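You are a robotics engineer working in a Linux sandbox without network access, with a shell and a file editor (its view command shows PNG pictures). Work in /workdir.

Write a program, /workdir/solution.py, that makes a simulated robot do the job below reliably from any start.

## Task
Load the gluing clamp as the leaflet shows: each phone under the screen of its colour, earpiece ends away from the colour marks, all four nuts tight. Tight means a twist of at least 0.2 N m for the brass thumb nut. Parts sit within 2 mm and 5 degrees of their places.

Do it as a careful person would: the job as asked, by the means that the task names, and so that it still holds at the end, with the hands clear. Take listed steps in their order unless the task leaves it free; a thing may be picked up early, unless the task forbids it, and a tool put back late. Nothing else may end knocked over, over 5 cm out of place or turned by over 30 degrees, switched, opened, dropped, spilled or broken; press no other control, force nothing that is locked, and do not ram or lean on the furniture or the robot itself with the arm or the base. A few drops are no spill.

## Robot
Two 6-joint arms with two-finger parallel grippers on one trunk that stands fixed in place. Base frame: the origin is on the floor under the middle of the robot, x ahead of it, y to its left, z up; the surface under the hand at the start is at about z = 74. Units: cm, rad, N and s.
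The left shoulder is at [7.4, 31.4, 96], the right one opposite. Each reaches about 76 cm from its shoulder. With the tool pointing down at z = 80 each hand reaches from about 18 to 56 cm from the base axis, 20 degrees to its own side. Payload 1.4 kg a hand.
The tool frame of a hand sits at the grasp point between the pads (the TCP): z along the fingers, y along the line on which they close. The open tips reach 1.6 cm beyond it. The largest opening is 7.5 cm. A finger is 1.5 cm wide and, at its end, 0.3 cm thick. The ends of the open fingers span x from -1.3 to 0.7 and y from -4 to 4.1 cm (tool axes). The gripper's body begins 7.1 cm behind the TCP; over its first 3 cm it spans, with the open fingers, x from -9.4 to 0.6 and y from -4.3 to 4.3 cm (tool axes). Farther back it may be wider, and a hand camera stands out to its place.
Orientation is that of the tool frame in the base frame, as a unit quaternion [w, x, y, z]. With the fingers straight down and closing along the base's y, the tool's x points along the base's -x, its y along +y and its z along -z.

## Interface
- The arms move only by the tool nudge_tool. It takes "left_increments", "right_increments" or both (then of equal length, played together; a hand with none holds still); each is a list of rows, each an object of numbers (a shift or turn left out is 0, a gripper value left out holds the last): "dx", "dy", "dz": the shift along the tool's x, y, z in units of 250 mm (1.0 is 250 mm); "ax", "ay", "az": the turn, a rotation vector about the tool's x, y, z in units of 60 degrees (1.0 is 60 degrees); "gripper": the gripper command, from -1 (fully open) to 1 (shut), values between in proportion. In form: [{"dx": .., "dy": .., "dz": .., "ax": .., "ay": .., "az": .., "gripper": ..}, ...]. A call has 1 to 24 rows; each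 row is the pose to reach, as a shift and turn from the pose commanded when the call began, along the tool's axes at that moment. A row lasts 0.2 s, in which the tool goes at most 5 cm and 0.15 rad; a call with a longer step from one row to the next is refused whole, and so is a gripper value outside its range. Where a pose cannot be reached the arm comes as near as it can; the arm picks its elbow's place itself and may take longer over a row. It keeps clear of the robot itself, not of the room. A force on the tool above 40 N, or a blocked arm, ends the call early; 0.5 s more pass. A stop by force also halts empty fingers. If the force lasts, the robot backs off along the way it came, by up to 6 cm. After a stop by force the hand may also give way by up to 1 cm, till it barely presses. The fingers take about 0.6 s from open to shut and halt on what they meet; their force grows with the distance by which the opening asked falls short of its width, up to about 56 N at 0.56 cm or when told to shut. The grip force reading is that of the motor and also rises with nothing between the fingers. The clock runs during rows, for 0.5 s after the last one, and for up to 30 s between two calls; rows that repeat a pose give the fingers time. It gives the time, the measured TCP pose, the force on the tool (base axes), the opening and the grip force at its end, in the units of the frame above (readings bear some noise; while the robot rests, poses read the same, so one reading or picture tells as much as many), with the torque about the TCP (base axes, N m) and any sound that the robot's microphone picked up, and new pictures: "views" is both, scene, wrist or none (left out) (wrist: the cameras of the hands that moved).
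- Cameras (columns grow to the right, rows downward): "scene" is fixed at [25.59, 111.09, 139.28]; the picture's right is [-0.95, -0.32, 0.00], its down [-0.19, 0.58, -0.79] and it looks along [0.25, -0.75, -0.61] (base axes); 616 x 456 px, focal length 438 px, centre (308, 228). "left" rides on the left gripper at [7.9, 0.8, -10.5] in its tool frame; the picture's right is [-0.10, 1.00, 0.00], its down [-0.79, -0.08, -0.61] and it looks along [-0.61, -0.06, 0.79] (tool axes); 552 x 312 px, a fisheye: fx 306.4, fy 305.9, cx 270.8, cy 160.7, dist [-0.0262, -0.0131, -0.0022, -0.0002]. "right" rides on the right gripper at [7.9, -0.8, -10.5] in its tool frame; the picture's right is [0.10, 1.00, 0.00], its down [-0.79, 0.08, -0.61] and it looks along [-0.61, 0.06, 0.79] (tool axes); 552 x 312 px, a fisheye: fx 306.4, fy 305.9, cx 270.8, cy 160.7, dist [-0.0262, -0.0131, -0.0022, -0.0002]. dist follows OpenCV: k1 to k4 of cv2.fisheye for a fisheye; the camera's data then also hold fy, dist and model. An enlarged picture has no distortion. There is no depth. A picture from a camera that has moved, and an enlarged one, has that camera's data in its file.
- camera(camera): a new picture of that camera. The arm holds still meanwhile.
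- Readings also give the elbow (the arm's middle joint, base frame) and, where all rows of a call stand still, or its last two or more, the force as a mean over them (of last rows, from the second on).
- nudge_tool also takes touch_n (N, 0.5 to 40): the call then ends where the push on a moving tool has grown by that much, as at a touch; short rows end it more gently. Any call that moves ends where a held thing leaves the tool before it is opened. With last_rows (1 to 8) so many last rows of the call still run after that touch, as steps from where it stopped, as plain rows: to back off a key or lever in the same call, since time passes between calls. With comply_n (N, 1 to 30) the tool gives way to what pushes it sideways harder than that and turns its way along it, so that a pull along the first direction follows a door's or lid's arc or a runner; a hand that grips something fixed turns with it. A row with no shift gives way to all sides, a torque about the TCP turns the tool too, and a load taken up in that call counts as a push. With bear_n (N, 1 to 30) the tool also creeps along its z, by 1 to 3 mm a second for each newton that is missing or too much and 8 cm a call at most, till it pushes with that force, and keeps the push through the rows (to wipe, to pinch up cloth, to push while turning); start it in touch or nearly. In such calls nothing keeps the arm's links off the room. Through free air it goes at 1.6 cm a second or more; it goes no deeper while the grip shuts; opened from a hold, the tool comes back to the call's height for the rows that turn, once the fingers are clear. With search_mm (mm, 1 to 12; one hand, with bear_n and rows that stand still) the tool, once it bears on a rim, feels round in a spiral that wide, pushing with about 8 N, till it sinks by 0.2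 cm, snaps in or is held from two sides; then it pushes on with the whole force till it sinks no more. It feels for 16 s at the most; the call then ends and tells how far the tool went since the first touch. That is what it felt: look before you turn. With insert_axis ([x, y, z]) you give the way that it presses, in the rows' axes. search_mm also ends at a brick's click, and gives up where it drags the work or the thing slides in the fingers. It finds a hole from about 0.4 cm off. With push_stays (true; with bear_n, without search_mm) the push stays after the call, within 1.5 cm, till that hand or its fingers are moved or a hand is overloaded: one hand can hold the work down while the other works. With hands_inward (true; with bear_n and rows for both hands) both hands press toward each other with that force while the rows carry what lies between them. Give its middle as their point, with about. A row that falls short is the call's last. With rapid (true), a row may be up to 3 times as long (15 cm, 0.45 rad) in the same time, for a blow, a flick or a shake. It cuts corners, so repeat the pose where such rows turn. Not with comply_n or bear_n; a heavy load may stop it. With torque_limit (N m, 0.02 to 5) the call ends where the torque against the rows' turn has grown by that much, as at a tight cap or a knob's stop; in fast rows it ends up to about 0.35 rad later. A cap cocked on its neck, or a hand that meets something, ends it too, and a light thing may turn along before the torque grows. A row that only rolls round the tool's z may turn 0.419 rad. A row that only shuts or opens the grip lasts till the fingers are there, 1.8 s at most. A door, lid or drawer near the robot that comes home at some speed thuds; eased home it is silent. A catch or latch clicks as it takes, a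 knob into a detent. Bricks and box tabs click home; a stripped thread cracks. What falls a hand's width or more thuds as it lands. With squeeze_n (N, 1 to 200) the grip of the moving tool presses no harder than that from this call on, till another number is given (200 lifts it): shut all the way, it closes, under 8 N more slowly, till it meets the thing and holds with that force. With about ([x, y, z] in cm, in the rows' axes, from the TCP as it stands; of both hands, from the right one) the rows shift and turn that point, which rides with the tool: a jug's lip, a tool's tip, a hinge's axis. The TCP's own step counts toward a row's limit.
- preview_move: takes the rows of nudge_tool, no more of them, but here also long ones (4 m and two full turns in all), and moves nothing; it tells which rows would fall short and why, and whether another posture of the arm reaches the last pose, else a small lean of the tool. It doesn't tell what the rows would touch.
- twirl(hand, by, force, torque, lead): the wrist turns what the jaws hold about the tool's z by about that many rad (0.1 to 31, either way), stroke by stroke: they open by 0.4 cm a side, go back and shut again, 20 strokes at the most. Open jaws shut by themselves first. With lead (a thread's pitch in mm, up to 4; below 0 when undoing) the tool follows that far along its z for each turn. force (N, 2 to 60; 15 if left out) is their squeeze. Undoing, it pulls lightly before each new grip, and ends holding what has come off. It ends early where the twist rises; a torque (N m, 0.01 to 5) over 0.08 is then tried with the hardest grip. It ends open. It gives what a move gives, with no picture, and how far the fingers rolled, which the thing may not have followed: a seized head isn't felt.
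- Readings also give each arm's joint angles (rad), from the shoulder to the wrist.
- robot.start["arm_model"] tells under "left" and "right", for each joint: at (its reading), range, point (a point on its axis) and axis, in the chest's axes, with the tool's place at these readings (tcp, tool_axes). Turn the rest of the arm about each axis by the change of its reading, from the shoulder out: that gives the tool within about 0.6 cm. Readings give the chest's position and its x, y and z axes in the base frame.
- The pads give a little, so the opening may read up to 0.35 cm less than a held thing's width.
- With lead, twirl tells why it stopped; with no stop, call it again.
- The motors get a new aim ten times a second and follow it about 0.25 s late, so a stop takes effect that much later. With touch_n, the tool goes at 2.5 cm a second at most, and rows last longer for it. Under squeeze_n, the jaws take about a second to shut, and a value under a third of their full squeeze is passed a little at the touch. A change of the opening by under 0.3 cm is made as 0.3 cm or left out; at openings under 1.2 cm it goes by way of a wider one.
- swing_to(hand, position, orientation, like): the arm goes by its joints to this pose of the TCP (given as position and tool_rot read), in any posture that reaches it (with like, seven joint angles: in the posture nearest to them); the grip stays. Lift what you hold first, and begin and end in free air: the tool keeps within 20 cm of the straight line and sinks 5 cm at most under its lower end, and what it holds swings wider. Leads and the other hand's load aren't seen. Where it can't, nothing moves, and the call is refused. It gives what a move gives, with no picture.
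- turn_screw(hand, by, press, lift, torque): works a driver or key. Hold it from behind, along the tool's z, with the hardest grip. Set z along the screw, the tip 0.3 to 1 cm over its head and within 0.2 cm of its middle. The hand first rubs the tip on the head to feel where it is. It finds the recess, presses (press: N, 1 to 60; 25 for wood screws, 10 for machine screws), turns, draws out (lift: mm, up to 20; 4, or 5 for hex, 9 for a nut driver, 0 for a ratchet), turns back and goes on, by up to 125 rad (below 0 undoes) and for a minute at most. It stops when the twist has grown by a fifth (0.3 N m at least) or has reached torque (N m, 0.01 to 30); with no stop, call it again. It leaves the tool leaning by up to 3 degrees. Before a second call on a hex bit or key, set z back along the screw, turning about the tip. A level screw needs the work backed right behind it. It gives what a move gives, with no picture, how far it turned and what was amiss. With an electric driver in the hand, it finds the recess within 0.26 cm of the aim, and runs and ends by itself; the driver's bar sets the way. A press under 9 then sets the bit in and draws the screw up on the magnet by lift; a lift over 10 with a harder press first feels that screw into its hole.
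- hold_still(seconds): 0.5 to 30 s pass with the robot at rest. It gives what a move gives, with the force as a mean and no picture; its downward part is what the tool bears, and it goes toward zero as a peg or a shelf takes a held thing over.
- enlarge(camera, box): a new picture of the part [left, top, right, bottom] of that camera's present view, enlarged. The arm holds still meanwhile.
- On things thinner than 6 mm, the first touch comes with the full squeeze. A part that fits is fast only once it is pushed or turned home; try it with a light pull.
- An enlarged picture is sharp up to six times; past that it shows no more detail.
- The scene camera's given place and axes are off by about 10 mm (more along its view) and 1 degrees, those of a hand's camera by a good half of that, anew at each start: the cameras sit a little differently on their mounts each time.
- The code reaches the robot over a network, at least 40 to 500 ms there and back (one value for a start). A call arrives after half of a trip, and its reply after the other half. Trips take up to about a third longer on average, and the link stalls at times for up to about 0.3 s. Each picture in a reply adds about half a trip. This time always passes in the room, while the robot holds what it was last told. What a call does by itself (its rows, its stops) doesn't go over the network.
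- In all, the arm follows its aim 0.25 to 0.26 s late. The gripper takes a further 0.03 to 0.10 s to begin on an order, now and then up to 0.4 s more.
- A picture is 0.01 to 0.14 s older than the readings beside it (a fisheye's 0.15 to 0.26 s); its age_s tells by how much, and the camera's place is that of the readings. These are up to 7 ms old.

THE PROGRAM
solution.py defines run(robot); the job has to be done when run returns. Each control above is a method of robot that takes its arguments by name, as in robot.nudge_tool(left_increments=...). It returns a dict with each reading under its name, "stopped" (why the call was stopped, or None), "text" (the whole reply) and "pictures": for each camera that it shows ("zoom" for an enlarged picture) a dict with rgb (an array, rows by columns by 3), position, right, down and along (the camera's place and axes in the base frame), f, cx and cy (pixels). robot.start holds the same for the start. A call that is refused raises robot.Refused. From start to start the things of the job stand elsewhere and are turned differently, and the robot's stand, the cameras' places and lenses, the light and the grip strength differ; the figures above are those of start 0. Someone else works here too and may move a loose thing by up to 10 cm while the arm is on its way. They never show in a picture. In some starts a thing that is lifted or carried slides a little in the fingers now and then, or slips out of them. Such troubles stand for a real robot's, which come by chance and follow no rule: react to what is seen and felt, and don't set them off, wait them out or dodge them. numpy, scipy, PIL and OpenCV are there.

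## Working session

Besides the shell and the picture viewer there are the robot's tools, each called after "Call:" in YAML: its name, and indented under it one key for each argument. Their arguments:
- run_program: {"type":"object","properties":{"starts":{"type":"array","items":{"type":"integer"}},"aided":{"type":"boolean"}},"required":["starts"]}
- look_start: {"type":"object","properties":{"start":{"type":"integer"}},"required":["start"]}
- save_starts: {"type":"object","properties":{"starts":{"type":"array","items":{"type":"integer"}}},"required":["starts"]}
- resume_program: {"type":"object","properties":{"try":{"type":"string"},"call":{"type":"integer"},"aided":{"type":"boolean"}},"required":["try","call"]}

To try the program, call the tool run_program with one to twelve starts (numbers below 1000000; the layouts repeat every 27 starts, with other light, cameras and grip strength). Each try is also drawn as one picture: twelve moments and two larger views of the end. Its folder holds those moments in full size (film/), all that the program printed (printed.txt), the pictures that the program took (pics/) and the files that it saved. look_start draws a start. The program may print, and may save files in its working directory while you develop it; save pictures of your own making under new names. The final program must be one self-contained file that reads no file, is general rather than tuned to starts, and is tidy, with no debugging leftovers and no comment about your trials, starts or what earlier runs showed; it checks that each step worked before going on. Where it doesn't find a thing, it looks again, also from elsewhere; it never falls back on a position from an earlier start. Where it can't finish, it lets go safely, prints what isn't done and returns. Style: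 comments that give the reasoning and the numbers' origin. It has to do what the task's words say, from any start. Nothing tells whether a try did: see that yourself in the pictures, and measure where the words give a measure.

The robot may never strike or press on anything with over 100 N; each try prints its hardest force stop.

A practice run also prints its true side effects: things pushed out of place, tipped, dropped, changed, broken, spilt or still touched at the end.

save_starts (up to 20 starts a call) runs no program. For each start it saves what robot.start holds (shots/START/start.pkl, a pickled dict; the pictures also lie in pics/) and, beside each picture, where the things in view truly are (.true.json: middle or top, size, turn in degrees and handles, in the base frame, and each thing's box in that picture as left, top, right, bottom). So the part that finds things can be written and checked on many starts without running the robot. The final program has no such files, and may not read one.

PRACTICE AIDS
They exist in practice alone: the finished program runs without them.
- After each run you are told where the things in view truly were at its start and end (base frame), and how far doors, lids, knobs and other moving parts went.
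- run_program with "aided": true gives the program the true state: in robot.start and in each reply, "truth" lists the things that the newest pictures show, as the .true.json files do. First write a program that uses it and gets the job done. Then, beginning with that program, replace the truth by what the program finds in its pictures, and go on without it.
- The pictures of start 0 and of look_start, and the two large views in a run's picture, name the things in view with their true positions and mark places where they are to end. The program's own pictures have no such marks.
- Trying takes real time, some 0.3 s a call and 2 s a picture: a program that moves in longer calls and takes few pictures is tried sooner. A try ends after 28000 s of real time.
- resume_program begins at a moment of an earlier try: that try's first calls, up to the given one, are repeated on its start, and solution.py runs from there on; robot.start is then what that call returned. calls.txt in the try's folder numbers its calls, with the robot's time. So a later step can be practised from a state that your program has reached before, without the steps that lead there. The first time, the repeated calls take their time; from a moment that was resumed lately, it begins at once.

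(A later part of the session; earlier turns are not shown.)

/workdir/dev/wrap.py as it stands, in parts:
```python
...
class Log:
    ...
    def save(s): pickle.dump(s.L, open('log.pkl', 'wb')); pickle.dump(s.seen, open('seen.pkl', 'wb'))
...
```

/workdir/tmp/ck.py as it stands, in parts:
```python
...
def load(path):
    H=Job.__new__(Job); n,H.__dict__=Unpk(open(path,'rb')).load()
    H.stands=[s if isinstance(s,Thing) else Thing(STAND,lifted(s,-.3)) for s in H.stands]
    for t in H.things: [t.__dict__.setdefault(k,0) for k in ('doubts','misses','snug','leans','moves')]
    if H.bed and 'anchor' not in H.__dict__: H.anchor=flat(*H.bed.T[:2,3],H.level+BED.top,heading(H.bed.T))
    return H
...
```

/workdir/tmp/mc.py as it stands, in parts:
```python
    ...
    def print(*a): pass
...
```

```bash
cd /workdir; for s in 211 203 52; do echo "== $s"; grep -h "PLAN\|rolled\|wiggle\|\] lower\|\] miss\|TROUBLE\|LAGS" runs/033_start$s/notes.txt | cut -c1-170; done
```

```text
== 211
[2 5] go left [-0.70  0.13  1.81  1.21  1.57 -0.00] miss [ 0.10  0.29 -1.00  0.33  0.01 -0.02] [0.28 0.18 0.27]
[4 10] go right [0.60 0.17 1.84 1.27 1.52 0.34] miss [ 0.06 -0.18 -0.35 -0.01 -0.01  0.22] [ 0.13 -0.14  0.18]
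[6 14] go right [0.66 0.65 1.16 1.33 1.57 0.31] miss [ 0.07 -0.45  0.10  0.10 -0.00  0.01] [-0.08 -0.00  0.26]
[8 18] go right [ 0.03  0.61  1.27  1.27  1.57 -0.23] miss [-0.08  0.05 -0.25  0.00  0.25 -0.05] [0.11 0.13 0.07]
[10 21] go right [-0.00  0.11  1.90  1.27  1.57 -0.00] miss [-0.41  0.02 -0.21  0.10 -0.03 -0.52] [0.06 0.19 0.07]
[12 25] go right [-0.61  0.28  1.70  1.29  1.62 -0.35] miss [-0.20  0.26 -0.45  0.04 -0.03 -0.20] [0.09 0.19 0.03]
[14 28] go right [-0.57  0.69  1.13  1.32  1.57 -0.39] miss [ 0.10  0.20 -0.03 -0.01  0.10  0.41] [ 0.03 -0.06 -0.12]
[16 51] go right [-0.48  0.69  1.39  1.06  1.57 -0.93] miss [-0.11  0.10  0.74 -0.40 -0.07  0.16] [-0.26 -0.08 -0.37]
[18 55] go right [-0.66  0.13  2.20  0.43  1.36 -0.46] miss [-0.11 -0.04 -0.46  0.46  0.08 -0.07] [0.03 0.14 0.19]
[20 59] go right [-0.52  0.76  1.34  1.04  1.57 -0.01] miss [ 0.24 -0.01  0.09 -0.20  0.23  0.13] [ 0.09 -0.08 -0.04]
[22 63] go right [-0.55  0.66  1.44  1.04  1.57  0.92] miss [ 0.02  0.06 -0.09 -0.14 -0.11  0.09] [ 0.11  0.01 -0.01]
[25 81] go right [0.70 0.13 1.81 1.21 1.57 0.00] miss [-0.12  0.11 -0.22  0.14 -0.01  0.00] [0.07 0.01 0.04]
[26 84] go left [-0.60  0.17  1.84  1.27  1.62 -0.34] miss [-0.08  0.08 -0.18  0.09 -0.23 -0.12] [0.05 0.01 0.03]
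[28 87] go left [-0.66  0.65  1.16  1.33  1.57 -0.31] miss [ 0.01 -0.44  0.19 -0.10  0.11  0.18] [-0.02 -0.00  0.21]
[30 91] go left [-0.03  0.61  1.27  1.27  1.57  0.23] miss [ 0.16  0.22 -0.63  0.14 -0.52  0.35] [ 0.22 -0.28  0.11]
[32 94] go left [-0.00  0.11  1.90  1.27  1.57 -0.00] miss [-0.09 -0.66  0.32 -0.16  0.11 -0.10] [-0.07  0.08  0.11]
[34 98] go left [0.61 0.28 1.70 1.30 1.52 0.35] miss [ 0.02 -0.01 -0.09 -0.00  0.06  0.05] [ 0.04 -0.02  0.03]
[36 101] go left [0.57 0.69 1.13 1.32 1.57 0.39] miss [-0.04 -0.20  0.67 -0.56  0.04  0.04] [-0.01  0.05 -0.16]
[38 126] go left [ 0.19  1.04  0.76  1.34  1.57 -0.92] miss [-0.05  0.29 -0.35 -0.12  0.42 -0.06] [ 0.17  0.13 -0.07]
[40 130] go left [ 0.04  0.44  1.77  0.54  1.38 -0.43] miss [-0.15  0.08 -0.06  0.21  0.33 -0.14] [-0.05  0.22 -0.05]
[42 134] go left [ 0.15  1.08  0.75  1.31  1.57 -0.01] miss [-0.06 -1.67 -0.39  0.29  0.01  0.14] [ 0.38 -0.02  1.46]
[44 138] go left [0.11 1.07 0.70 1.37 1.57 0.92] miss [-0.02  0.72 -0.65  0.14 -0.10  0.06] [ 0.07 -0.02 -0.31]
[46 173] go left [-0.80  1.03  0.82  1.24  1.63  0.49] miss [-0.05 -0.23  0.32 -0.34 -0.05 -0.08] [0.01 0.06 0.04]
[48 177] go left [-0.53  0.79  1.29  1.11  1.58  0.46] miss [-0.05  0.37 -0.10  0.17 -0.03 -0.48] [-0.12  0.01 -0.20]
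[50 182] go left [-0.46  1.10  0.71  0.92  1.82  0.51] miss [ 0.05  0.25  0.13  0.34 -0.30  0.39] [-0.14 -0.24 -0.36]
[52 186] go left [-0.42  0.93  1.02  0.88  1.39 -0.41] miss [ 0.00 -0.19  0.21 -0.26  0.09 -0.14] [0.03 0.05 0.08]
[53 186] PLAN bar [45.64 18.98 75.07] to [-3.60  0.00  3.52] hold [-2.65  0.00  0.87] 16.00 roll 0.00
[55 194] go left [ 0.27  0.66  1.67  0.78  1.30 -1.24] miss [ 0.24  0.42 -0.68  0.40  0.06  0.32] [ 0.07 -0.19 -0.02]
[60 204] lower 1.88 4.38 [-0.81  0.26 -1.76  0.01  0.04 -0.00] [-0.8, 0.6, 0.9]
[64 210] go left [ 0.31  0.72  1.62  0.78  1.31 -1.20] miss [-0.03  0.48 -0.23 -0.07 -0.03  0.01] [ 0.04  0.00 -0.25]
[66 214] go left [ 0.25  1.01  0.81  1.31  1.31 -1.25] miss [ 0.04  0.18  0.16 -0.47  0.09  0.10] [ 0.08 -0.03 -0.22]
[67 214] miss [-0.07  0.03  2.03  0.50 -0.08  0.15]
[67 214] rolled 0.00
[68 214] miss [-0.06 -0.21  2.03  0.58  0.07  0.17]
[75 226] miss [ 0.24  0.02  0.66 -0.04 -1.09  0.01]
[78 230] miss [ 0.20 -0.01  0.66 -0.21 -0.82 -0.06]
[80 232] miss [ 0.18 -0.08  0.65 -0.39 -0.62 -0.11]
[81 235] lower 1.55 3.91 [-0.27  0.01 -0.88  0.01  0.02 -0.00] [-4.6, 0.6, 2.5]
[82 237] wiggle 0.90 0.87 [ 0.11  0.20 -0.02 -0.23  0.16  0.35]
[83 239] wiggle 0.90 0.87 [ 0.11  0.16 -0.02 -0.24  0.14  0.33]
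[84 241] wiggle 0.90 0.87 [ 0.04  0.09  0.01 -0.17  0.29  0.33]
[85 243] wiggle 0.90 0.87 [ 0.04  0.04  0.01 -0.25  0.38  0.17]
[86 245] wiggle 0.90 0.87 [ 0.04  0.07  0.01 -0.25  0.37  0.28]
[87 245] miss [-0.07  0.31 -0.12  0.12 -0.19  0.22]
[88 248] lower 0.90 3.13 [ 0.01  0.02 -0.02  0.00  0.00  0.00] [-3.6, 1.0, 4.0]
[89 250] wiggle 1.60 0.96 [ 0.06 -0.24 -0.96 -1.25  0.58 -0.01]
[90 252] wiggle 1.60 0.96 [ 0.08 -0.21 -1.33 -1.01  0.63 -0.26]
[91 252] miss [ 0.04  0.04 -1.55 -0.88  0.26  0.01]
[95 258] go left [ 0.24  1.04  0.75  1.35  1.27 -1.26] miss [-0.02 -0.26 -0.36  0.29 -0.02  0.06] [ 0.07 -0.00  0.38]
[96 263] go left [0.20 0.88 0.95 1.26 1.58 0.05] miss [-0.04  0.11 -0.67  0.56 -0.08 -0.04] [0.03 0.01 0.21]
[97 263] LAGS [4.10 0.30] [0.00 0.00 0.00 0.00 0.00 0.00]
[98 267] go left [-0.07  0.49  1.91  0.11  1.58  0.06] miss [-0.09 -0.04 -0.13  0.63  0.21  0.18] [-0.15  0.11 -0.01]
[114 294] go left [-0.08  0.39  2.07  0.04  1.57  0.05] miss [ 0.00 -0.69 -0.14 -0.48 -0.05 -0.04] [0.40 0.01 0.70]
[115 297] go left [0.19 0.88 0.94 1.27 1.58 0.05] miss [ 0.00 -0.22 -0.67  0.45 -0.06 -0.28] [ 0.12 -0.02  0.46]
[116 297] LAGS [ 0.44 -0.05] [-2.07  0.04 -0.05 -0.01  0.38  7.10]
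[116 297] PLAN bar [41.08 19.05 75.06] to [3.60 0.00 3.52] hold [-1.43  0.00  0.82] 23.00 roll 4.70
[117 304] go left [ 0.23  0.50  1.95  0.65  1.21 -1.26] miss [-0.31 -0.12 -0.05  0.43  0.08 -0.39] [-0.01  0.24  0.08]
[122 315] lower 2.02 4.81 [-1.11  0.29 -2.11  0.02  0.06 -0.00] [-2.8, 0.1, 2.6]
[126 320] go left [ 0.26  0.55  1.93  0.60  1.19 -1.24] miss [ 0.04  0.77 -0.45  0.25 -0.04 -0.03] [-0.04 -0.03 -0.31]
[128 325] go left [ 0.17  1.14  0.59  1.26  1.23 -1.20] miss [-0.13  1.66 -3.24  1.02 -0.07  0.42] [0.44 0.01 0.01]
[129 325] miss [ 0.07 -0.12  2.12  0.33 -1.19  0.16]
[129 325] rolled 6.00
[130 325] miss [ 0.01 -0.32  2.06  0.41  0.22  0.17]
[135 337] miss [ 0.45 -0.09  1.03  0.04 -1.02  0.16]
[139 342] miss [ 0.21 -0.20  1.02 -0.34 -0.21  0.06]
[144 348] miss [ 0.18  0.03  0.94  0.10 -0.03  0.17]
[145 351] lower 1.84 4.14 [-0.32  0.04 -1.17  0.00  0.02 -0.00] [-2.3, -0.2, 3.5]
[146 353] wiggle 0.90 0.87 [ 0.06  0.12  0.02 -0.38 -0.01  0.17]
[147 355] wiggle 0.90 0.87 [ 0.07  0.06  0.01 -0.41 -0.00  0.22]
[148 357] wiggle 0.90 0.87 [ 0.18 -0.08  0.02 -0.44 -0.21  0.14]
[149 360] wiggle 0.90 0.87 [ 0.13 -0.35 -0.62 -0.63  0.13 -0.24]
[150 362] wiggle 0.90 0.87 [ 0.12 -0.30 -0.72 -0.61  0.10 -0.22]
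[151 362] miss [-0.04  0.21 -0.86 -0.21  1.69 -0.07]
[152 364] lower 0.54 2.75 [ 0.01 -0.02 -0.52 -0.00  0.00  0.00] [-1.1, -0.7, -0.6]
[153 364] miss [-0.01  0.26 -1.37 -0.30  1.93 -0.05]
[157 370] go left [ 0.16  1.12  0.62  1.26  1.21 -1.20] miss [-0.02 -0.65  0.19 -0.65 -0.08 -0.02] [ 0.32 -0.07  0.54]
== 203
[2 5] go right [0.60 0.17 1.84 1.27 1.52 0.34] miss [-0.11 -0.08 -0.46 -0.05 -0.13  0.15] [ 0.21 -0.15  0.17]
[4 8] go right [0.66 0.65 1.16 1.33 1.57 0.31] miss [ 0.04 -0.14 -0.18 -0.12 -0.02 -0.12] [ 0.09 -0.10  0.15]
[6 12] go right [ 0.03  0.61  1.27  1.27  1.57 -0.23] miss [-0.14 -0.03 -0.39  0.25  0.41 -0.07] [0.07 0.21 0.19]
[8 14] go right [-0.00  0.11  1.90  1.27  1.57 -0.00] miss [ 0.01 -0.16  0.12 -0.11 -0.11 -0.20] [-0.01 -0.02  0.01]
[10 18] go right [-0.61  0.28  1.70  1.30  1.62 -0.35] miss [-0.14 -0.03 -0.07 -0.17  0.10 -0.16] [0.02 0.15 0.02]
[12 20] go right [-0.57  0.69  1.13  1.32  1.57 -0.39] miss [ 0.15 -0.05 -0.07  0.08 -0.07  0.15] [ 0.07 -0.11  0.06]
[14 44] go right [-0.47  0.60  1.52  1.02  1.57 -0.93] miss [ 0.19  0.21  0.04  0.38 -0.02  0.19] [-0.13 -0.22 -0.13]
[16 47] go right [-0.63  0.05  2.29  0.42  1.38 -0.44] miss [-0.01  0.05 -0.18  0.39 -0.09 -0.15] [-0.04 -0.04  0.02]
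[18 51] go right [-0.48  0.71  1.42  1.02  1.57  0.02] miss [ 0.04 -0.10  0.12 -0.16 -0.16  0.05] [ 0.06 -0.06  0.01]
[20 55] go right [-0.50  0.67  1.41  1.07  1.57  0.96] miss [-0.09  0.32 -0.04 -0.16 -0.01 -0.19] [-0.01  0.08 -0.20]
[23 72] go right [0.70 0.13 1.81 1.21 1.57 0.00] miss [-0.08 -0.08  0.21 -0.41 -0.52  0.16] [-0.02 -0.14 -0.07]
[25 75] go left [-0.60  0.17  1.84  1.27  1.62 -0.34] miss [ 0.15  0.05 -0.06 -0.04  0.01  0.02] [ 0.08 -0.02 -0.01]
[27 78] go left [-0.66  0.65  1.16  1.33  1.57 -0.31] miss [ 0.08 -0.12 -0.32 -0.33 -0.05 -0.11] [0.26 0.13 0.17]
[29 82] go left [-0.03  0.61  1.27  1.27  1.57  0.23] miss [-0.04 -0.16 -0.35 -0.25 -0.51 -0.13] [ 0.27 -0.10  0.22]
[31 84] go left [-0.00  0.11  1.90  1.27  1.57 -0.00] miss [-0.18 -0.28  0.23 -0.08  0.01  0.17] [-0.07  0.06  0.02]
[33 88] go left [0.61 0.28 1.70 1.30 1.52 0.35] miss [ 0.00  0.06 -0.38 -0.17 -0.29  0.15] [ 0.15 -0.23  0.08]
[35 90] go left [0.57 0.69 1.13 1.32 1.57 0.39] miss [-0.07  0.27 -0.43 -0.02 -0.02 -0.03] [ 0.17 -0.05 -0.02]
[37 115] go left [ 0.34  1.08  0.71  1.35  1.57 -0.92] miss [-0.06 -0.42  0.74 -0.56  0.30 -0.10] [0.06 0.13 0.04]
[39 118] go left [ 0.21  0.53  1.66  0.55  1.39 -0.40] miss [ 0.12 -0.07 -0.01  0.38  0.04 -0.02] [-0.16 -0.05  0.02]
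[41 121] go left [0.31 1.09 0.75 1.30 1.57 0.01] miss [-0.05 -0.50 -0.33  0.46  0.03 -0.01] [0.06 0.03 0.54]
[43 126] go left [0.27 1.08 0.70 1.36 1.57 0.93] miss [-0.05 -0.15  0.94 -0.59 -0.11 -0.06] [-0.10  0.04 -0.27]
[45 161] go left [-0.95  0.46  1.37  1.29  1.56 -0.01] miss [-0.06 -0.10 -0.32 -0.15 -0.15 -0.01] [0.12 0.16 0.16]
[47 164] go left [-0.77  0.72  1.13  1.10  1.53 -0.18] miss [-0.14  0.52 -0.70  0.50 -0.10 -0.13] [-0.03  0.10 -0.08]
[49 166] go left [-0.43  0.77  1.04  1.13  1.56 -0.01] miss [ 0.15  0.34 -0.55  0.18  0.25  0.22] [ 0.14 -0.01 -0.02]
[51 169] go left [-0.46  0.35  1.66  1.18  1.51  0.57] miss [-0.04  0.01 -0.01  0.21 -0.07 -0.07] [-0.08 -0.03  0.02]
[54 177] go left [-0.09  0.09  2.05  0.98  1.57 -1.07] miss [-0.33 -0.05 -0.11 -0.04 -0.11 -0.11] [0.05 0.13 0.05]
[56 180] go left [ 0.48  0.33  1.68  1.17  1.62 -0.67] miss [-0.13 -0.10 -0.04 -0.19  0.06 -0.05] [0.13 0.04 0.05]
[58 183] go left [ 0.36  0.77  1.04  1.13  1.56 -0.01] miss [-0.02  0.22 -0.26  0.20 -0.02 -0.11] [ 0.01  0.01 -0.05]
[60 187] go left [ 0.90  0.84  0.86  1.42  1.56 -0.17] miss [ 0.13 -0.77  1.24 -0.77 -0.56  0.13] [-0.27 -0.10  0.03]
[61 187] PLAN bar [43.76 15.43 74.90] to [-3.60  0.00  3.52] hold [-2.65  0.00  0.87] 16.00 roll 0.00
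[62 208] go left [ 0.41  0.66  1.64  0.70  1.32 -1.16] miss [ 0.01  0.38  0.03  0.14 -0.14  0.11] [-0.20  0.03 -0.27]
[67 218] lower 1.97 4.64 [-0.92  0.36 -2.03  0.02  0.05 -0.00] [-1.8, 0.5, 3.4]
[71 222] go left [ 0.45  0.72  1.61  0.67  1.31 -1.13] miss [-0.02  0.44  0.34 -0.32  0.04 -0.04] [-0.19  0.11 -0.43]
[73 226] go left [ 0.37  0.95  0.92  1.14  1.32 -1.21] miss [-0.05  0.76 -0.38  0.61 -0.07 -0.09] [-0.21  0.10 -0.47]
[74 226] miss [-0.39  0.32  1.98  1.02 -0.80 -0.07]
[74 226] rolled 0.00
[75 226] miss [-0.40  0.19  1.97  0.85 -1.17 -0.01]
[81 235] miss [ 0.15  0.15  0.49 -0.02 -1.30  0.00]
[89 247] miss [ 0.27 -0.11  0.95 -0.31 -1.56 -0.09]
[90 249] lower 1.85 4.31 [-0.27  0.13 -1.30  0.01  0.02  0.00] [-1.6, 0.9, 3.8]
[91 251] wiggle 0.90 0.76 [ 0.04  0.05 -0.04 -0.16  0.20  0.10]
[92 253] wiggle 0.90 0.76 [ 0.02  0.01 -0.00 -0.16  0.19  0.13]
[93 255] wiggle 0.90 0.76 [ 0.03  0.01 -0.00 -0.17  0.18  0.08]
[94 257] wiggle 0.90 0.76 [ 0.24 -0.12 -0.02 -0.26 -0.39 -0.01]
[95 259] wiggle 0.90 0.76 [ 0.23 -0.18 -0.01 -0.21 -0.43  0.01]
[96 259] miss [ 0.26  0.13 -0.16  0.03 -0.87 -0.22]
[97 261] lower 0.90 3.18 [ 0.01  0.03 -0.04 -0.00  0.00 -0.00] [-4.8, 1.8, 3.1]
[98 263] wiggle 1.60 0.90 [-0.11 -0.12 -0.51 -0.53  0.70  0.07]
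[99 265] wiggle 1.60 0.90 [-0.04 -0.11 -0.61 -0.37  0.57  0.08]
[100 268] wiggle 1.60 0.90 [-0.07 -0.16 -0.83 -0.31  0.66  0.13]
[101 270] wiggle 1.60 0.90 [-0.22 -0.18 -0.92 -0.17  0.97  0.02]
[102 270] miss [ 0.14  0.49 -0.86  2.66  1.58 -0.57]
[103 272] lower 0.89 3.17 [-0.02 -0.04 -0.10 -0.00  0.00  0.00] [-4.9, 1.6, 2.8]
[104 274] wiggle 0.90 0.50 [ 0.03 -0.03 -0.24 -0.08  0.16  0.09]
[105 276] wiggle 0.90 0.50 [ 0.15 -0.02 -0.27  0.01 -0.15 -0.02]
[106 278] wiggle 0.90 0.50 [ 0.10  0.03 -0.40  0.08 -0.01  0.02]
[107 280] wiggle 0.90 0.50 [ 0.10  0.05 -0.63  0.49 -0.06  0.03]
[108 280] miss [ 0.20  0.26 -1.38  5.11  1.95 -0.76]
[109 282] lower 0.90 3.18 [ 0.00 -0.02 -0.51  0.00  0.00 -0.00] [-4.3, 1.7, 1.8]
[110 284] wiggle 1.60 0.14 [-0.04 -0.15 -0.12 -0.59  0.36  0.05]
[111 286] wiggle 1.60 0.14 [-0.01 -0.14 -0.13 -0.54  0.32 -0.04]
[112 288] wiggle 1.60 0.14 [ 0.02 -0.06 -0.12 -0.24  0.21 -0.04]
[113 290] wiggle 1.60 0.14 [-0.00 -0.10 -0.13 -0.23  0.21 -0.15]
[114 292] wiggle 1.60 0.14 [ 0.02 -0.06 -0.13 -0.24  0.20 -0.04]
[115 292] miss [ 0.24  0.06 -1.87  6.06  2.59 -0.39]
[116 295] go left [ 0.37  1.09  0.75  1.22  1.29 -1.21] miss [-0.04  0.64  2.13 -0.11  0.30 -0.01] [-0.98  0.51 -1.43]
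[117 295] miss [-0.50  0.28 -0.81  7.99  4.36  2.24]
[126 313] miss [-0.13  0.38 -1.55  6.52  3.83  1.23]
[132 324] miss [ 0.48 -0.08  1.73  0.21 -1.10 -0.27]
[141 337] miss [ 0.35 -0.21  1.16 -0.19 -1.35 -0.09]
[142 340] lower 2.06 4.42 [-0.37  0.15 -1.41  0.01  0.03  0.00] [-5.4, 1.8, 2.3]
[143 342] wiggle 0.90 0.85 [ 0.02 -0.02 -0.00 -0.31  0.21  0.06]
[144 343] wiggle 0.90 0.85 [ 0.02 -0.02  0.01 -0.30  0.23  0.04]
[145 345] wiggle 0.90 0.85 [ 0.15 -0.09  0.02 -0.50  0.06  0.02]
[146 347] wiggle 0.90 0.85 [ 0.10 -0.04  0.02 -0.58  0.27  0.12]
[147 349] wiggle 0.90 0.85 [ 0.12 -0.04  0.03 -0.58  0.22  0.12]
[148 349] miss [ 0.14 -0.06 -0.05  0.00  0.94  0.33]
[149 351] lower 0.90 3.00 [ 0.01  0.10 -0.06  0.00  0.00  0.00] [-5.1, 1.8, 3.0]
[150 353] wiggle 1.60 0.99 [ 0.14  0.27 -0.26 -0.95  0.48  0.61]
[151 355] wiggle 1.60 0.99 [-0.07  0.19 -1.09 -0.22  1.00 -0.35]
[152 355] miss [ 0.08  0.36 -1.44 -2.39  0.79  0.19]
[156 360] go left [ 0.28  0.87  1.09  1.05  1.07 -1.33] miss [-0.04 -0.05 -0.66  0.22 -0.02  0.00] [ 0.24 -0.04  0.34]
[156 360] PLAN bar [39.14 15.43 74.96] to [3.60 0.00 3.52] hold [-1.43  0.00  0.82] 23.00 roll 5.50
[157 364] go left [ 0.36  0.48  1.96  0.52  1.20 -1.19] miss [ 0.01 -0.59 -0.08 -0.26  0.09  0.15] [ 0.31 -0.10  0.39]
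[163 372] lower 2.55 5.65 [-1.26  0.52 -2.61  0.03  0.07 -0.00] [-1.6, 1.0, 1.5]
[167 377] go left [ 0.41  0.53  1.95  0.46  1.17 -1.15] miss [ 0.01  0.41  0.01  0.04 -0.01  0.00] [-0.14  0.05 -0.25]
[169 381] go left [ 0.26  1.16  0.54  1.22  1.16 -1.37] miss [-0.00  0.75  0.62 -0.02 -0.11  0.13] [-0.39  0.07 -0.99]
[170 381] miss [-0.70 -0.16  1.31  0.27  0.26 -0.09]
[170 381] rolled 7.00
[171 381] miss [-0.69 -0.28  1.30  0.12  0.77 -0.06]
[180 399] miss [ 0.05  0.09  0.21  0.19 -0.74  0.00]
[189 416] miss [-0.07 -0.05 -0.13  0.14  0.05 -0.14]
[198 433] miss [ 0.26  0.14  0.45  0.74 -0.74  0.13]
[199 435] lower 1.35 3.53 [-0.23  0.02 -0.70  0.00  0.01 -0.00] [-1.7, 1.4, 2.4]
[200 437] wiggle 0.90 0.85 [-0.07 -0.24 -0.92 -0.56  0.79 -0.11]
[201 437] miss [-0.01  0.05 -1.09 -0.61  0.12 -0.18]
[202 440] lower 0.31 2.68 [ 0.05 -0.08 -0.40 -0.00  0.00 -0.00] [1.2, 1.3, -1.3]
[203 440] miss [ 0.01  0.08 -1.55 -0.81 -0.52 -0.10]
[207 445] go left [ 0.26  1.15  0.55  1.25  1.16 -1.37] miss [-0.01 -1.48  0.90 -0.81 -0.02  0.04] [ 0.27 -0.07  0.96]
== 52
[2 5] go right [0.60 0.17 1.84 1.27 1.52 0.34] miss [-0.07 -0.33 -0.08 -0.22  0.01  0.17] [ 0.13 -0.07  0.12]
[4 7] go right [0.66 0.65 1.16 1.33 1.57 0.31] miss [-0.18 -0.03 -0.43  0.14 -0.32 -0.20] [ 0.12 -0.04  0.19]
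[6 11] go right [ 0.03  0.61  1.27  1.27  1.57 -0.23] miss [ 0.01 -0.14  0.07 -0.45  0.40 -0.20] [0.17 0.12 0.04]
[8 14] go right [-0.00  0.11  1.90  1.27  1.57 -0.00] miss [ 0.19  0.20 -0.44  0.15  0.11 -0.13] [ 0.15 -0.03  0.08]
[10 17] go right [-0.61  0.28  1.70  1.29  1.62 -0.35] miss [ 0.06 -0.06 -0.33  0.02 -0.23 -0.07] [0.18 0.02 0.12]
[12 19] go right [-0.57  0.69  1.13  1.32  1.57 -0.39] miss [-0.05  0.21 -0.48  0.19  0.20  0.11] [0.04 0.13 0.06]
[14 44] go right [-0.20  0.47  1.71  0.96  1.57 -0.91] miss [-0.18  0.00  0.07  0.23 -0.20  0.08] [-0.16  0.01 -0.03]
[16 47] go right [-0.40 -0.09  2.38  0.46  1.37 -0.46] miss [ 0.39 -0.37 -0.17  0.37  0.35  0.15] [ 0.03 -0.09  0.20]
[18 50] go right [-0.24  0.57  1.63  0.94  1.57  0.01] miss [-0.09 -0.19  0.62 -0.64 -0.14 -0.14] [-0.06  0.01 -0.15]
[20 54] go right [-0.29  0.50  1.66  0.98  1.57  0.93] miss [ 0.07  0.50 -0.20 -0.08 -0.10 -0.14] [ 0.07 -0.05 -0.22]
[23 71] go right [ 0.70  0.13  1.81  1.21  1.57 -0.00] miss [-0.05  0.07 -0.23 -0.06 -0.82  0.26] [-0.05 -0.27  0.05]
[25 74] go left [-0.60  0.17  1.84  1.27  1.62 -0.34] miss [ 0.05 -0.07 -0.14  0.03 -0.21  0.02] [ 0.10 -0.03  0.07]
[27 76] go left [-0.66  0.65  1.16  1.33  1.57 -0.31] miss [-0.10 -0.44  0.15 -0.53 -0.09 -0.08] [0.12 0.15 0.19]
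[29 80] go left [-0.03  0.61  1.27  1.27  1.57  0.23] miss [-0.02  0.02 -0.50  0.12 -0.48  0.06] [ 0.17 -0.13  0.19]
[31 83] go left [-0.00  0.11  1.90  1.27  1.57 -0.00] miss [ 0.10 -0.02 -0.19  0.35 -0.01  0.31] [-0.04 -0.07  0.11]
[33 86] go left [0.61 0.28 1.70 1.29 1.52 0.35] miss [-0.03 -0.26 -0.12 -0.21  0.11  0.10] [ 0.15 -0.06  0.12]
[35 88] go left [0.57 0.69 1.13 1.32 1.57 0.39] miss [ 0.13  0.09 -0.36  0.10 -0.07 -0.30] [ 0.03 -0.13  0.08]
[37 113] go left [ 0.43  1.05  0.72  1.37  1.57 -0.92] miss [ 0.19  0.95 -1.51  0.56  0.12  0.09] [ 0.14 -0.20 -0.13]
[39 116] go left [ 0.29  0.60  1.50  0.64  1.39 -0.41] miss [ 0.01  0.32 -0.34  0.69  0.27 -0.21] [-0.11  0.12 -0.15]
[41 119] go left [0.39 1.07 0.76 1.32 1.57 0.00] miss [0.05 0.27 0.15 0.04 0.01 0.09] [-0.14  0.01 -0.25]
[43 124] go left [0.35 1.04 0.73 1.37 1.57 0.92] miss [ 0.04  0.18  0.36  0.09 -0.13 -0.03] [-0.23  0.01 -0.27]
[44 124] PLAN bar [43.81 11.06 75.02] to [-3.60  0.00  3.52] hold [-2.65  0.00  0.87] 16.00 roll 0.00
[46 162] go left [ 0.50  0.72  1.54  0.70  1.30 -1.06] miss [-0.03  0.25  0.45 -0.03 -0.07  0.07] [-0.30  0.16 -0.36]
[53 172] lower 2.17 4.91 [-0.88  0.54 -2.30  0.03  0.05  0.00] [-2.4, 1.3, 1.4]
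[57 176] go left [ 0.55  0.78  1.51  0.66  1.32 -1.02] miss [ 0.06  0.51 -0.14 -0.12  0.05 -0.03] [-0.03 -0.02 -0.31]
[59 180] go left [ 0.43  1.05  0.74  1.19  1.28 -1.13] miss [-0.07  0.25  0.47 -0.45 -0.22 -0.01] [-0.05  0.02 -0.41]
[60 180] miss [-0.25  0.37  1.88  0.25 -0.43  0.07]
[60 180] rolled 0.00
[61 180] miss [-0.24  0.39  1.89 -0.06 -0.61  0.14]
[67 192] miss [ 0.34  0.03  1.58 -0.24 -1.44  0.04]
[73 203] miss [ 0.34 -0.06  1.60 -0.45 -1.79  0.03]
[82 220] miss [ 0.57 -0.27  1.88 -1.13 -2.17  0.02]
[83 222] lower 2.78 5.27 [-0.49  0.21 -2.24  0.02  0.04 -0.00] [-5.4, 1.5, -0.1]
[84 224] wiggle 0.90 0.74 [ 0.38  0.14 -0.06 -0.40  0.01  0.37]
[85 226] wiggle 0.90 0.74 [ 0.42  0.12 -0.02 -0.47 -0.25  0.41]
[86 228] wiggle 0.90 0.74 [ 0.41  0.16 -0.03 -0.48 -0.29  0.43]
[87 230] wiggle 0.90 0.74 [ 0.24  0.08 -0.03 -0.48 -0.10  0.34]
[88 232] wiggle 0.90 0.74 [ 0.24  0.03 -0.03 -0.49 -0.11  0.28]
[89 232] miss [ 0.38  0.44 -0.15  0.35 -0.30  0.48]
[90 234] lower 0.90 3.12 [ 0.01  0.02 -0.03  0.00  0.00  0.00] [-4.4, 2.6, 1.5]
[91 236] wiggle 1.60 0.92 [ 0.02 -0.47 -0.33 -1.63  0.63  0.14]
[92 238] wiggle 1.60 0.92 [ 0.24 -0.62 -0.38 -1.68  0.41  1.00]
[93 240] wiggle 1.60 0.92 [-0.20 -0.41 -1.41 -1.26  1.64 -0.27]
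[94 240] miss [ 0.03 -1.27 -1.86 -1.34  3.11 -0.39]
[98 245] go left [ 0.43  1.08  0.64  1.27  1.22 -1.13] miss [-0.01 -0.75 -1.87  0.19 -0.03 -0.08] [ 0.72 -0.31  1.50]
[98 245] PLAN bar [39.18 10.91 75.06] to [3.60 0.00 3.52] hold [-1.26  0.00  0.75] 29.00 roll 7.68
[99 248] go left [ 0.44  0.50  1.97  0.39  1.10 -1.08] miss [ 0.05 -0.72 -0.73  0.22  0.21 -0.04] [ 0.57 -0.23  0.73]
[102 259] go left [-0.68  0.15  1.79  1.17  1.54 -0.01] miss [ 0.13 -0.47 -0.91 -0.07  0.07 -0.17] [0.38 0.28 0.52]
[104 268] go right [-0.65  1.10  0.83  1.08  1.78  0.95] miss [-0.08 -0.04  1.53 -0.83 -0.20  0.12] [-0.30 -0.23 -0.64]
[105 268] PLAN bar [45.49 11.74 75.08] to [3.60 0.00 3.52] hold [-1.26  0.00  0.75] 29.00 roll 7.68
[107 277] go right [ 0.72  0.15  1.80  1.22  1.56 -0.02] miss [-0.23  0.19 -0.30  0.10 -0.03  0.07] [0.13 0.01 0.03]
[109 285] go left [ 0.36  0.66  1.68  0.52  1.10 -1.10] miss [ 0.05 -0.41 -0.22 -0.08  0.15 -0.11] [ 0.29 -0.09  0.39]
[114 292] lower 2.54 5.33 [-0.48  0.16 -1.30  0.01  0.03 -0.00] [-4.6, 3.4, 7.9]
[117 294] TROUBLE the fingers did not get down beside the bar
[120 300] go left [ 0.41  0.61  1.52  0.69  1.09 -1.05] miss [-0.08 -0.24 -0.24 -0.07 -0.06 -0.14] [ 0.23 -0.04  0.32]
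[120 300] PLAN bar [45.68 10.68 74.83] to [3.60 0.00 3.52] hold [-0.26  0.00  0.75] 29.00 roll 7.68
[121 305] go left [ 0.35  0.67  1.69  0.51  1.09 -1.11] miss [-0.20 -0.18 -0.05 -0.16  0.01  0.15] [0.20 0.09 0.16]
[122 305] PLAN bar [45.76 10.86 75.15] to [3.60 0.00 3.52] hold [-0.26  0.00  0.75] 29.00 roll 6.79
[123 310] go left [ 0.35  0.66  1.69  0.51  1.10 -1.11] miss [ 0.13 -0.28  0.32  0.04 -0.20  0.12] [-0.21 -0.10  0.07]
[129 318] lower 2.41 5.18 [-0.46  0.06 -1.23  0.01  0.03 -0.00] [-5.4, 1.3, 8.2]
[132 320] TROUBLE the fingers did not get down beside the bar
[135 326] go left [ 0.39  0.59  1.56  0.67  1.10 -1.07] miss [ 0.01 -0.24 -0.25 -0.09  0.00 -0.07] [ 0.21 -0.09  0.31]
[136 334] go left [ 0.47  0.90  1.06  1.14  1.54 -0.01] miss [-0.05 -0.48  0.11 -0.44 -0.12  0.01] [ 0.21 -0.10  0.27]
[139 342] go left [ 0.51  0.51  2.36 -0.51  1.42 -1.73] miss [ 0.00  0.02  0.03  0.49 -0.46 -0.12] [-0.20 -0.05 -0.18]
[142 351] go left [ 0.81  0.76  1.87 -0.28  1.62 -1.51] miss [ 0.15  0.48 -1.01  0.18 -0.15  0.17] [ 0.18 -0.45  0.07]
[144 356] lower 0.98 3.32 [-0.37  0.26 -1.20  0.02  0.02  0.00] [-2.0, 2.1, 4.0]
[146 362] go left [ 0.82  0.67  2.06 -0.38  1.63 -1.50] miss [-0.12 -0.52  0.08 -0.72 -0.12 -0.26] [ 0.28 -0.18  0.59]
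[148 370] go left [ 0.42  0.80  1.24  1.06  1.54 -0.01] miss [ 0.09 -0.45 -0.09 -0.08 -0.05 -0.19] [ 0.14 -0.13  0.33]
[149 370] PLAN bar [44.18 14.56 75.02] to [3.60 0.00 3.52] hold [-1.26  0.00  0.75] 29.00 roll 6.93
[150 376] go left [ 0.30  0.62  1.76  0.55  1.06 -1.26] miss [ 0.15 -0.18  0.22 -0.54  0.24  0.06] [ 0.11 -0.07  0.04]
[155 385] lower 2.00 4.71 [-0.88  0.27 -1.93  0.02  0.05 -0.00] [-3.6, 0.6, 4.4]
[159 390] go left [ 0.36  0.67  1.73  0.51  1.07 -1.19] miss [-0.06  0.58  0.10  0.22 -0.07 -0.15] [-0.30  0.14 -0.45]
[161 394] go left [ 0.34  1.13  0.62  1.05  1.12 -1.21] miss [ 0.18  1.94 -0.52  1.60  0.15 -0.05] [-0.87  0.16 -1.70]
[162 394] miss [-2.20  0.87  0.68  1.65  3.11 -0.31]
[162 394] rolled 9.00
[163 394] miss [-2.18  0.61  0.67  1.69  5.36 -0.29]
[172 411] miss [ 0.73 -0.16  2.18 -1.06 -2.09  0.24]
[179 423] miss [ 0.22 -0.42  1.17 -0.33 -0.71 -0.59]
[188 441] miss [ 1.04 -0.23  3.05 -0.67 -4.02  0.45]
[189 443] lower 3.95 6.22 [-0.39  0.12 -3.15  0.02  0.05 -0.00] [-2.8, -0.2, 1.7]
[190 445] wiggle 0.90 1.00 [ 0.03  0.09  0.03 -0.25  0.12  0.10]
[191 447] wiggle 0.90 1.00 [ 0.69 -0.03 -0.83 -0.04 -0.82  0.21]
[192 449] wiggle 0.90 1.00 [ 0.47  0.40 -1.81  0.60 -0.06  0.47]
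[193 449] miss [ 1.09  0.04 -1.55  7.63 -1.90  1.96]
[194 452] go left [ 0.34  1.18  0.59  0.98  1.16 -1.21] miss [-0.13  0.88 -0.74 -0.81  0.18 -0.01] [ 0.47  0.04 -0.38]
[195 452] miss [ 1.04  0.31  0.43  7.48 -2.55  2.04]
[201 460] miss [ 0.48 -0.84  1.57 -0.16 -0.44 -0.56]
[210 477] miss [ 0.60 -0.07  1.70 -0.20 -1.22 -0.13]
[219 490] miss [ 0.21  0.01  1.40 -0.13 -0.87  0.35]
[220 492] lower 2.30 4.54 [-0.38  0.01 -1.83  0.01  0.03 -0.00] [-6.5, 1.9, 0.5]
[221 494] wiggle 0.90 0.67 [ 0.07 -0.20 -0.00 -0.18 -0.09 -0.21]
[222 496] wiggle 0.90 0.67 [ 0.53 -0.17  0.13 -0.40 -1.11 -0.05]
[223 498] wiggle 0.90 0.67 [ 0.41 -0.31  0.10 -0.59 -0.79 -0.21]
[224 500] wiggle 0.90 0.67 [ 0.54 -0.36  0.13 -0.64 -1.06 -0.15]
[225 502] wiggle 0.90 0.67 [ 0.56 -0.31  0.14 -0.66 -1.08 -0.12]
[226 502] miss [ 0.38  0.31 -0.08  0.40 -0.40  0.32]
[227 505] lower 0.90 3.11 [-0.02 -0.01 -0.05 -0.00  0.00 -0.00] [-2.8, 0.6, 2.8]
[228 507] wiggle 1.60 0.97 [ 0.40  0.89 -0.41  0.80 -0.08  1.01]
[229 509] wiggle 1.60 0.97 [ 0.26  0.94 -0.71  1.80  0.18  1.12]
[230 511] wiggle 1.60 0.97 [ 0.64  0.65 -0.74  1.36 -0.77  1.07]
[231 513] wiggle 1.60 0.97 [-0.27  0.91 -1.40  1.64  1.94  1.03]
[232 513] miss [ 0.13  0.93 -1.31  5.70  2.24  2.28]
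[233 516] go left [ 0.29  1.11  0.75  0.90  1.03 -1.22] miss [-0.12  0.04  0.19  0.13  0.08 -0.08] [-0.08  0.17 -0.16]
[234 516] miss [-0.08  0.66  0.59  6.05  3.99  2.40]
[240 525] miss [ 0.39  0.89  1.53 -0.28 -3.95  0.00]
[249 541] miss [ 0.18 -0.26  1.25  0.28 -1.69 -0.21]
[255 551] miss [ 0.20 -0.26  1.15 -0.10 -1.25 -0.01]
[256 554] lower 2.05 4.36 [-0.30  0.02 -1.49  0.00  0.03 -0.00] [-7.1, 2.3, 0.1]
[257 556] wiggle 0.90 0.76 [-0.03  0.13 -0.31 -0.13  0.43  0.04]
[258 558] wiggle 0.90 0.76 [ 0.04  0.04 -0.59 -0.19  0.12 -0.09]
[259 560] wiggle 0.90 0.76 [-0.02  0.09 -0.82 -0.06  0.32 -0.12]
[260 560] miss [ 0.09  0.99 -0.93 -0.31  2.79  0.01]
[261 563] lower 0.47 2.84 [ 0.06  0.09 -0.30 -0.00  0.00  0.00] [-2.2, 0.3, -0.1]
[262 563] miss [ 0.10  1.91 -1.20 -0.33  2.68 -0.00]
[266 569] go left [ 0.28  1.08  0.74  0.91  0.93 -1.23] miss [ 0.01 -0.80 -0.36 -0.02  0.01 -0.05] [ 0.29 -0.09  0.98]
```

View /workdir/runs/033_start211/film.png

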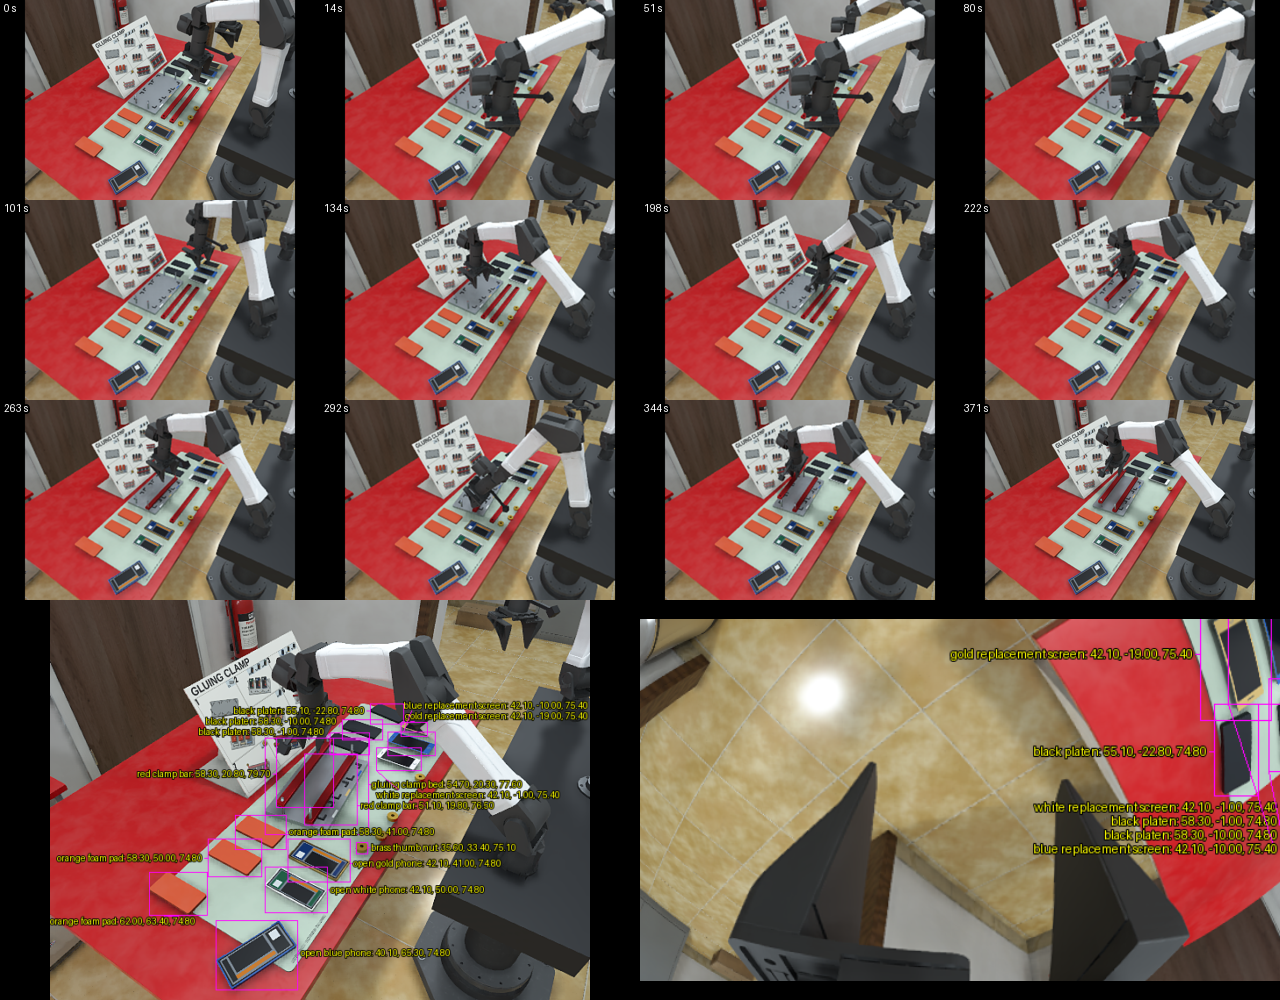

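```bash
cd /workdir && ls runs/033_start211/film runs/033_start211/pics | tail -20; python3 - <<'EOF'
from PIL import Image
import glob,pickle,cv2,numpy as np
f=sorted(glob.glob('runs/033_start211/film/*'))
im=Image.open([x for x in f if 'scene' in x][-1] if any('scene' in x for x in f) else f[-1]); print(im.size,f[-3:])
w,h=im.size
a=im.crop((int(.36*w),int(.2*h),int(.66*w),int(.58*h))).resize((740,700),Image.LANCZOS)
L=pickle.load(open('runs/033_start211/log.pkl','rb'))
ps=[cv2.imdecode(next(iter(l[3].values()))['png'],1) for l in L if l[3]][-2:]
o=Image.new('RGB',(740+700,1400//2*2),'white'); o.paste(a,(0,0))
for i,p in enumerate(ps): o.paste(Image.fromarray(p).resize((700,700)),(740,700*i))
o.save('tmp/a.png')
EOF
```

```text
146_zoom.json
146_zoom.png
150_zoom.json
150_zoom.png
153_zoom.json
153_zoom.png
154_zoom.json
154_zoom.png
159_zoom.json
159_zoom.png
163_zoom.json
163_zoom.png
169_zoom.json
169_zoom.png
176_zoom.json
176_zoom.png
179_zoom.json
179_zoom.png
182_zoom.json
182_zoom.png
(640, 400) ['runs/033_start211/film/09_292s.png', 'runs/033_start211/film/10_344s.png', 'runs/033_start211/film/11_371s.png']
```

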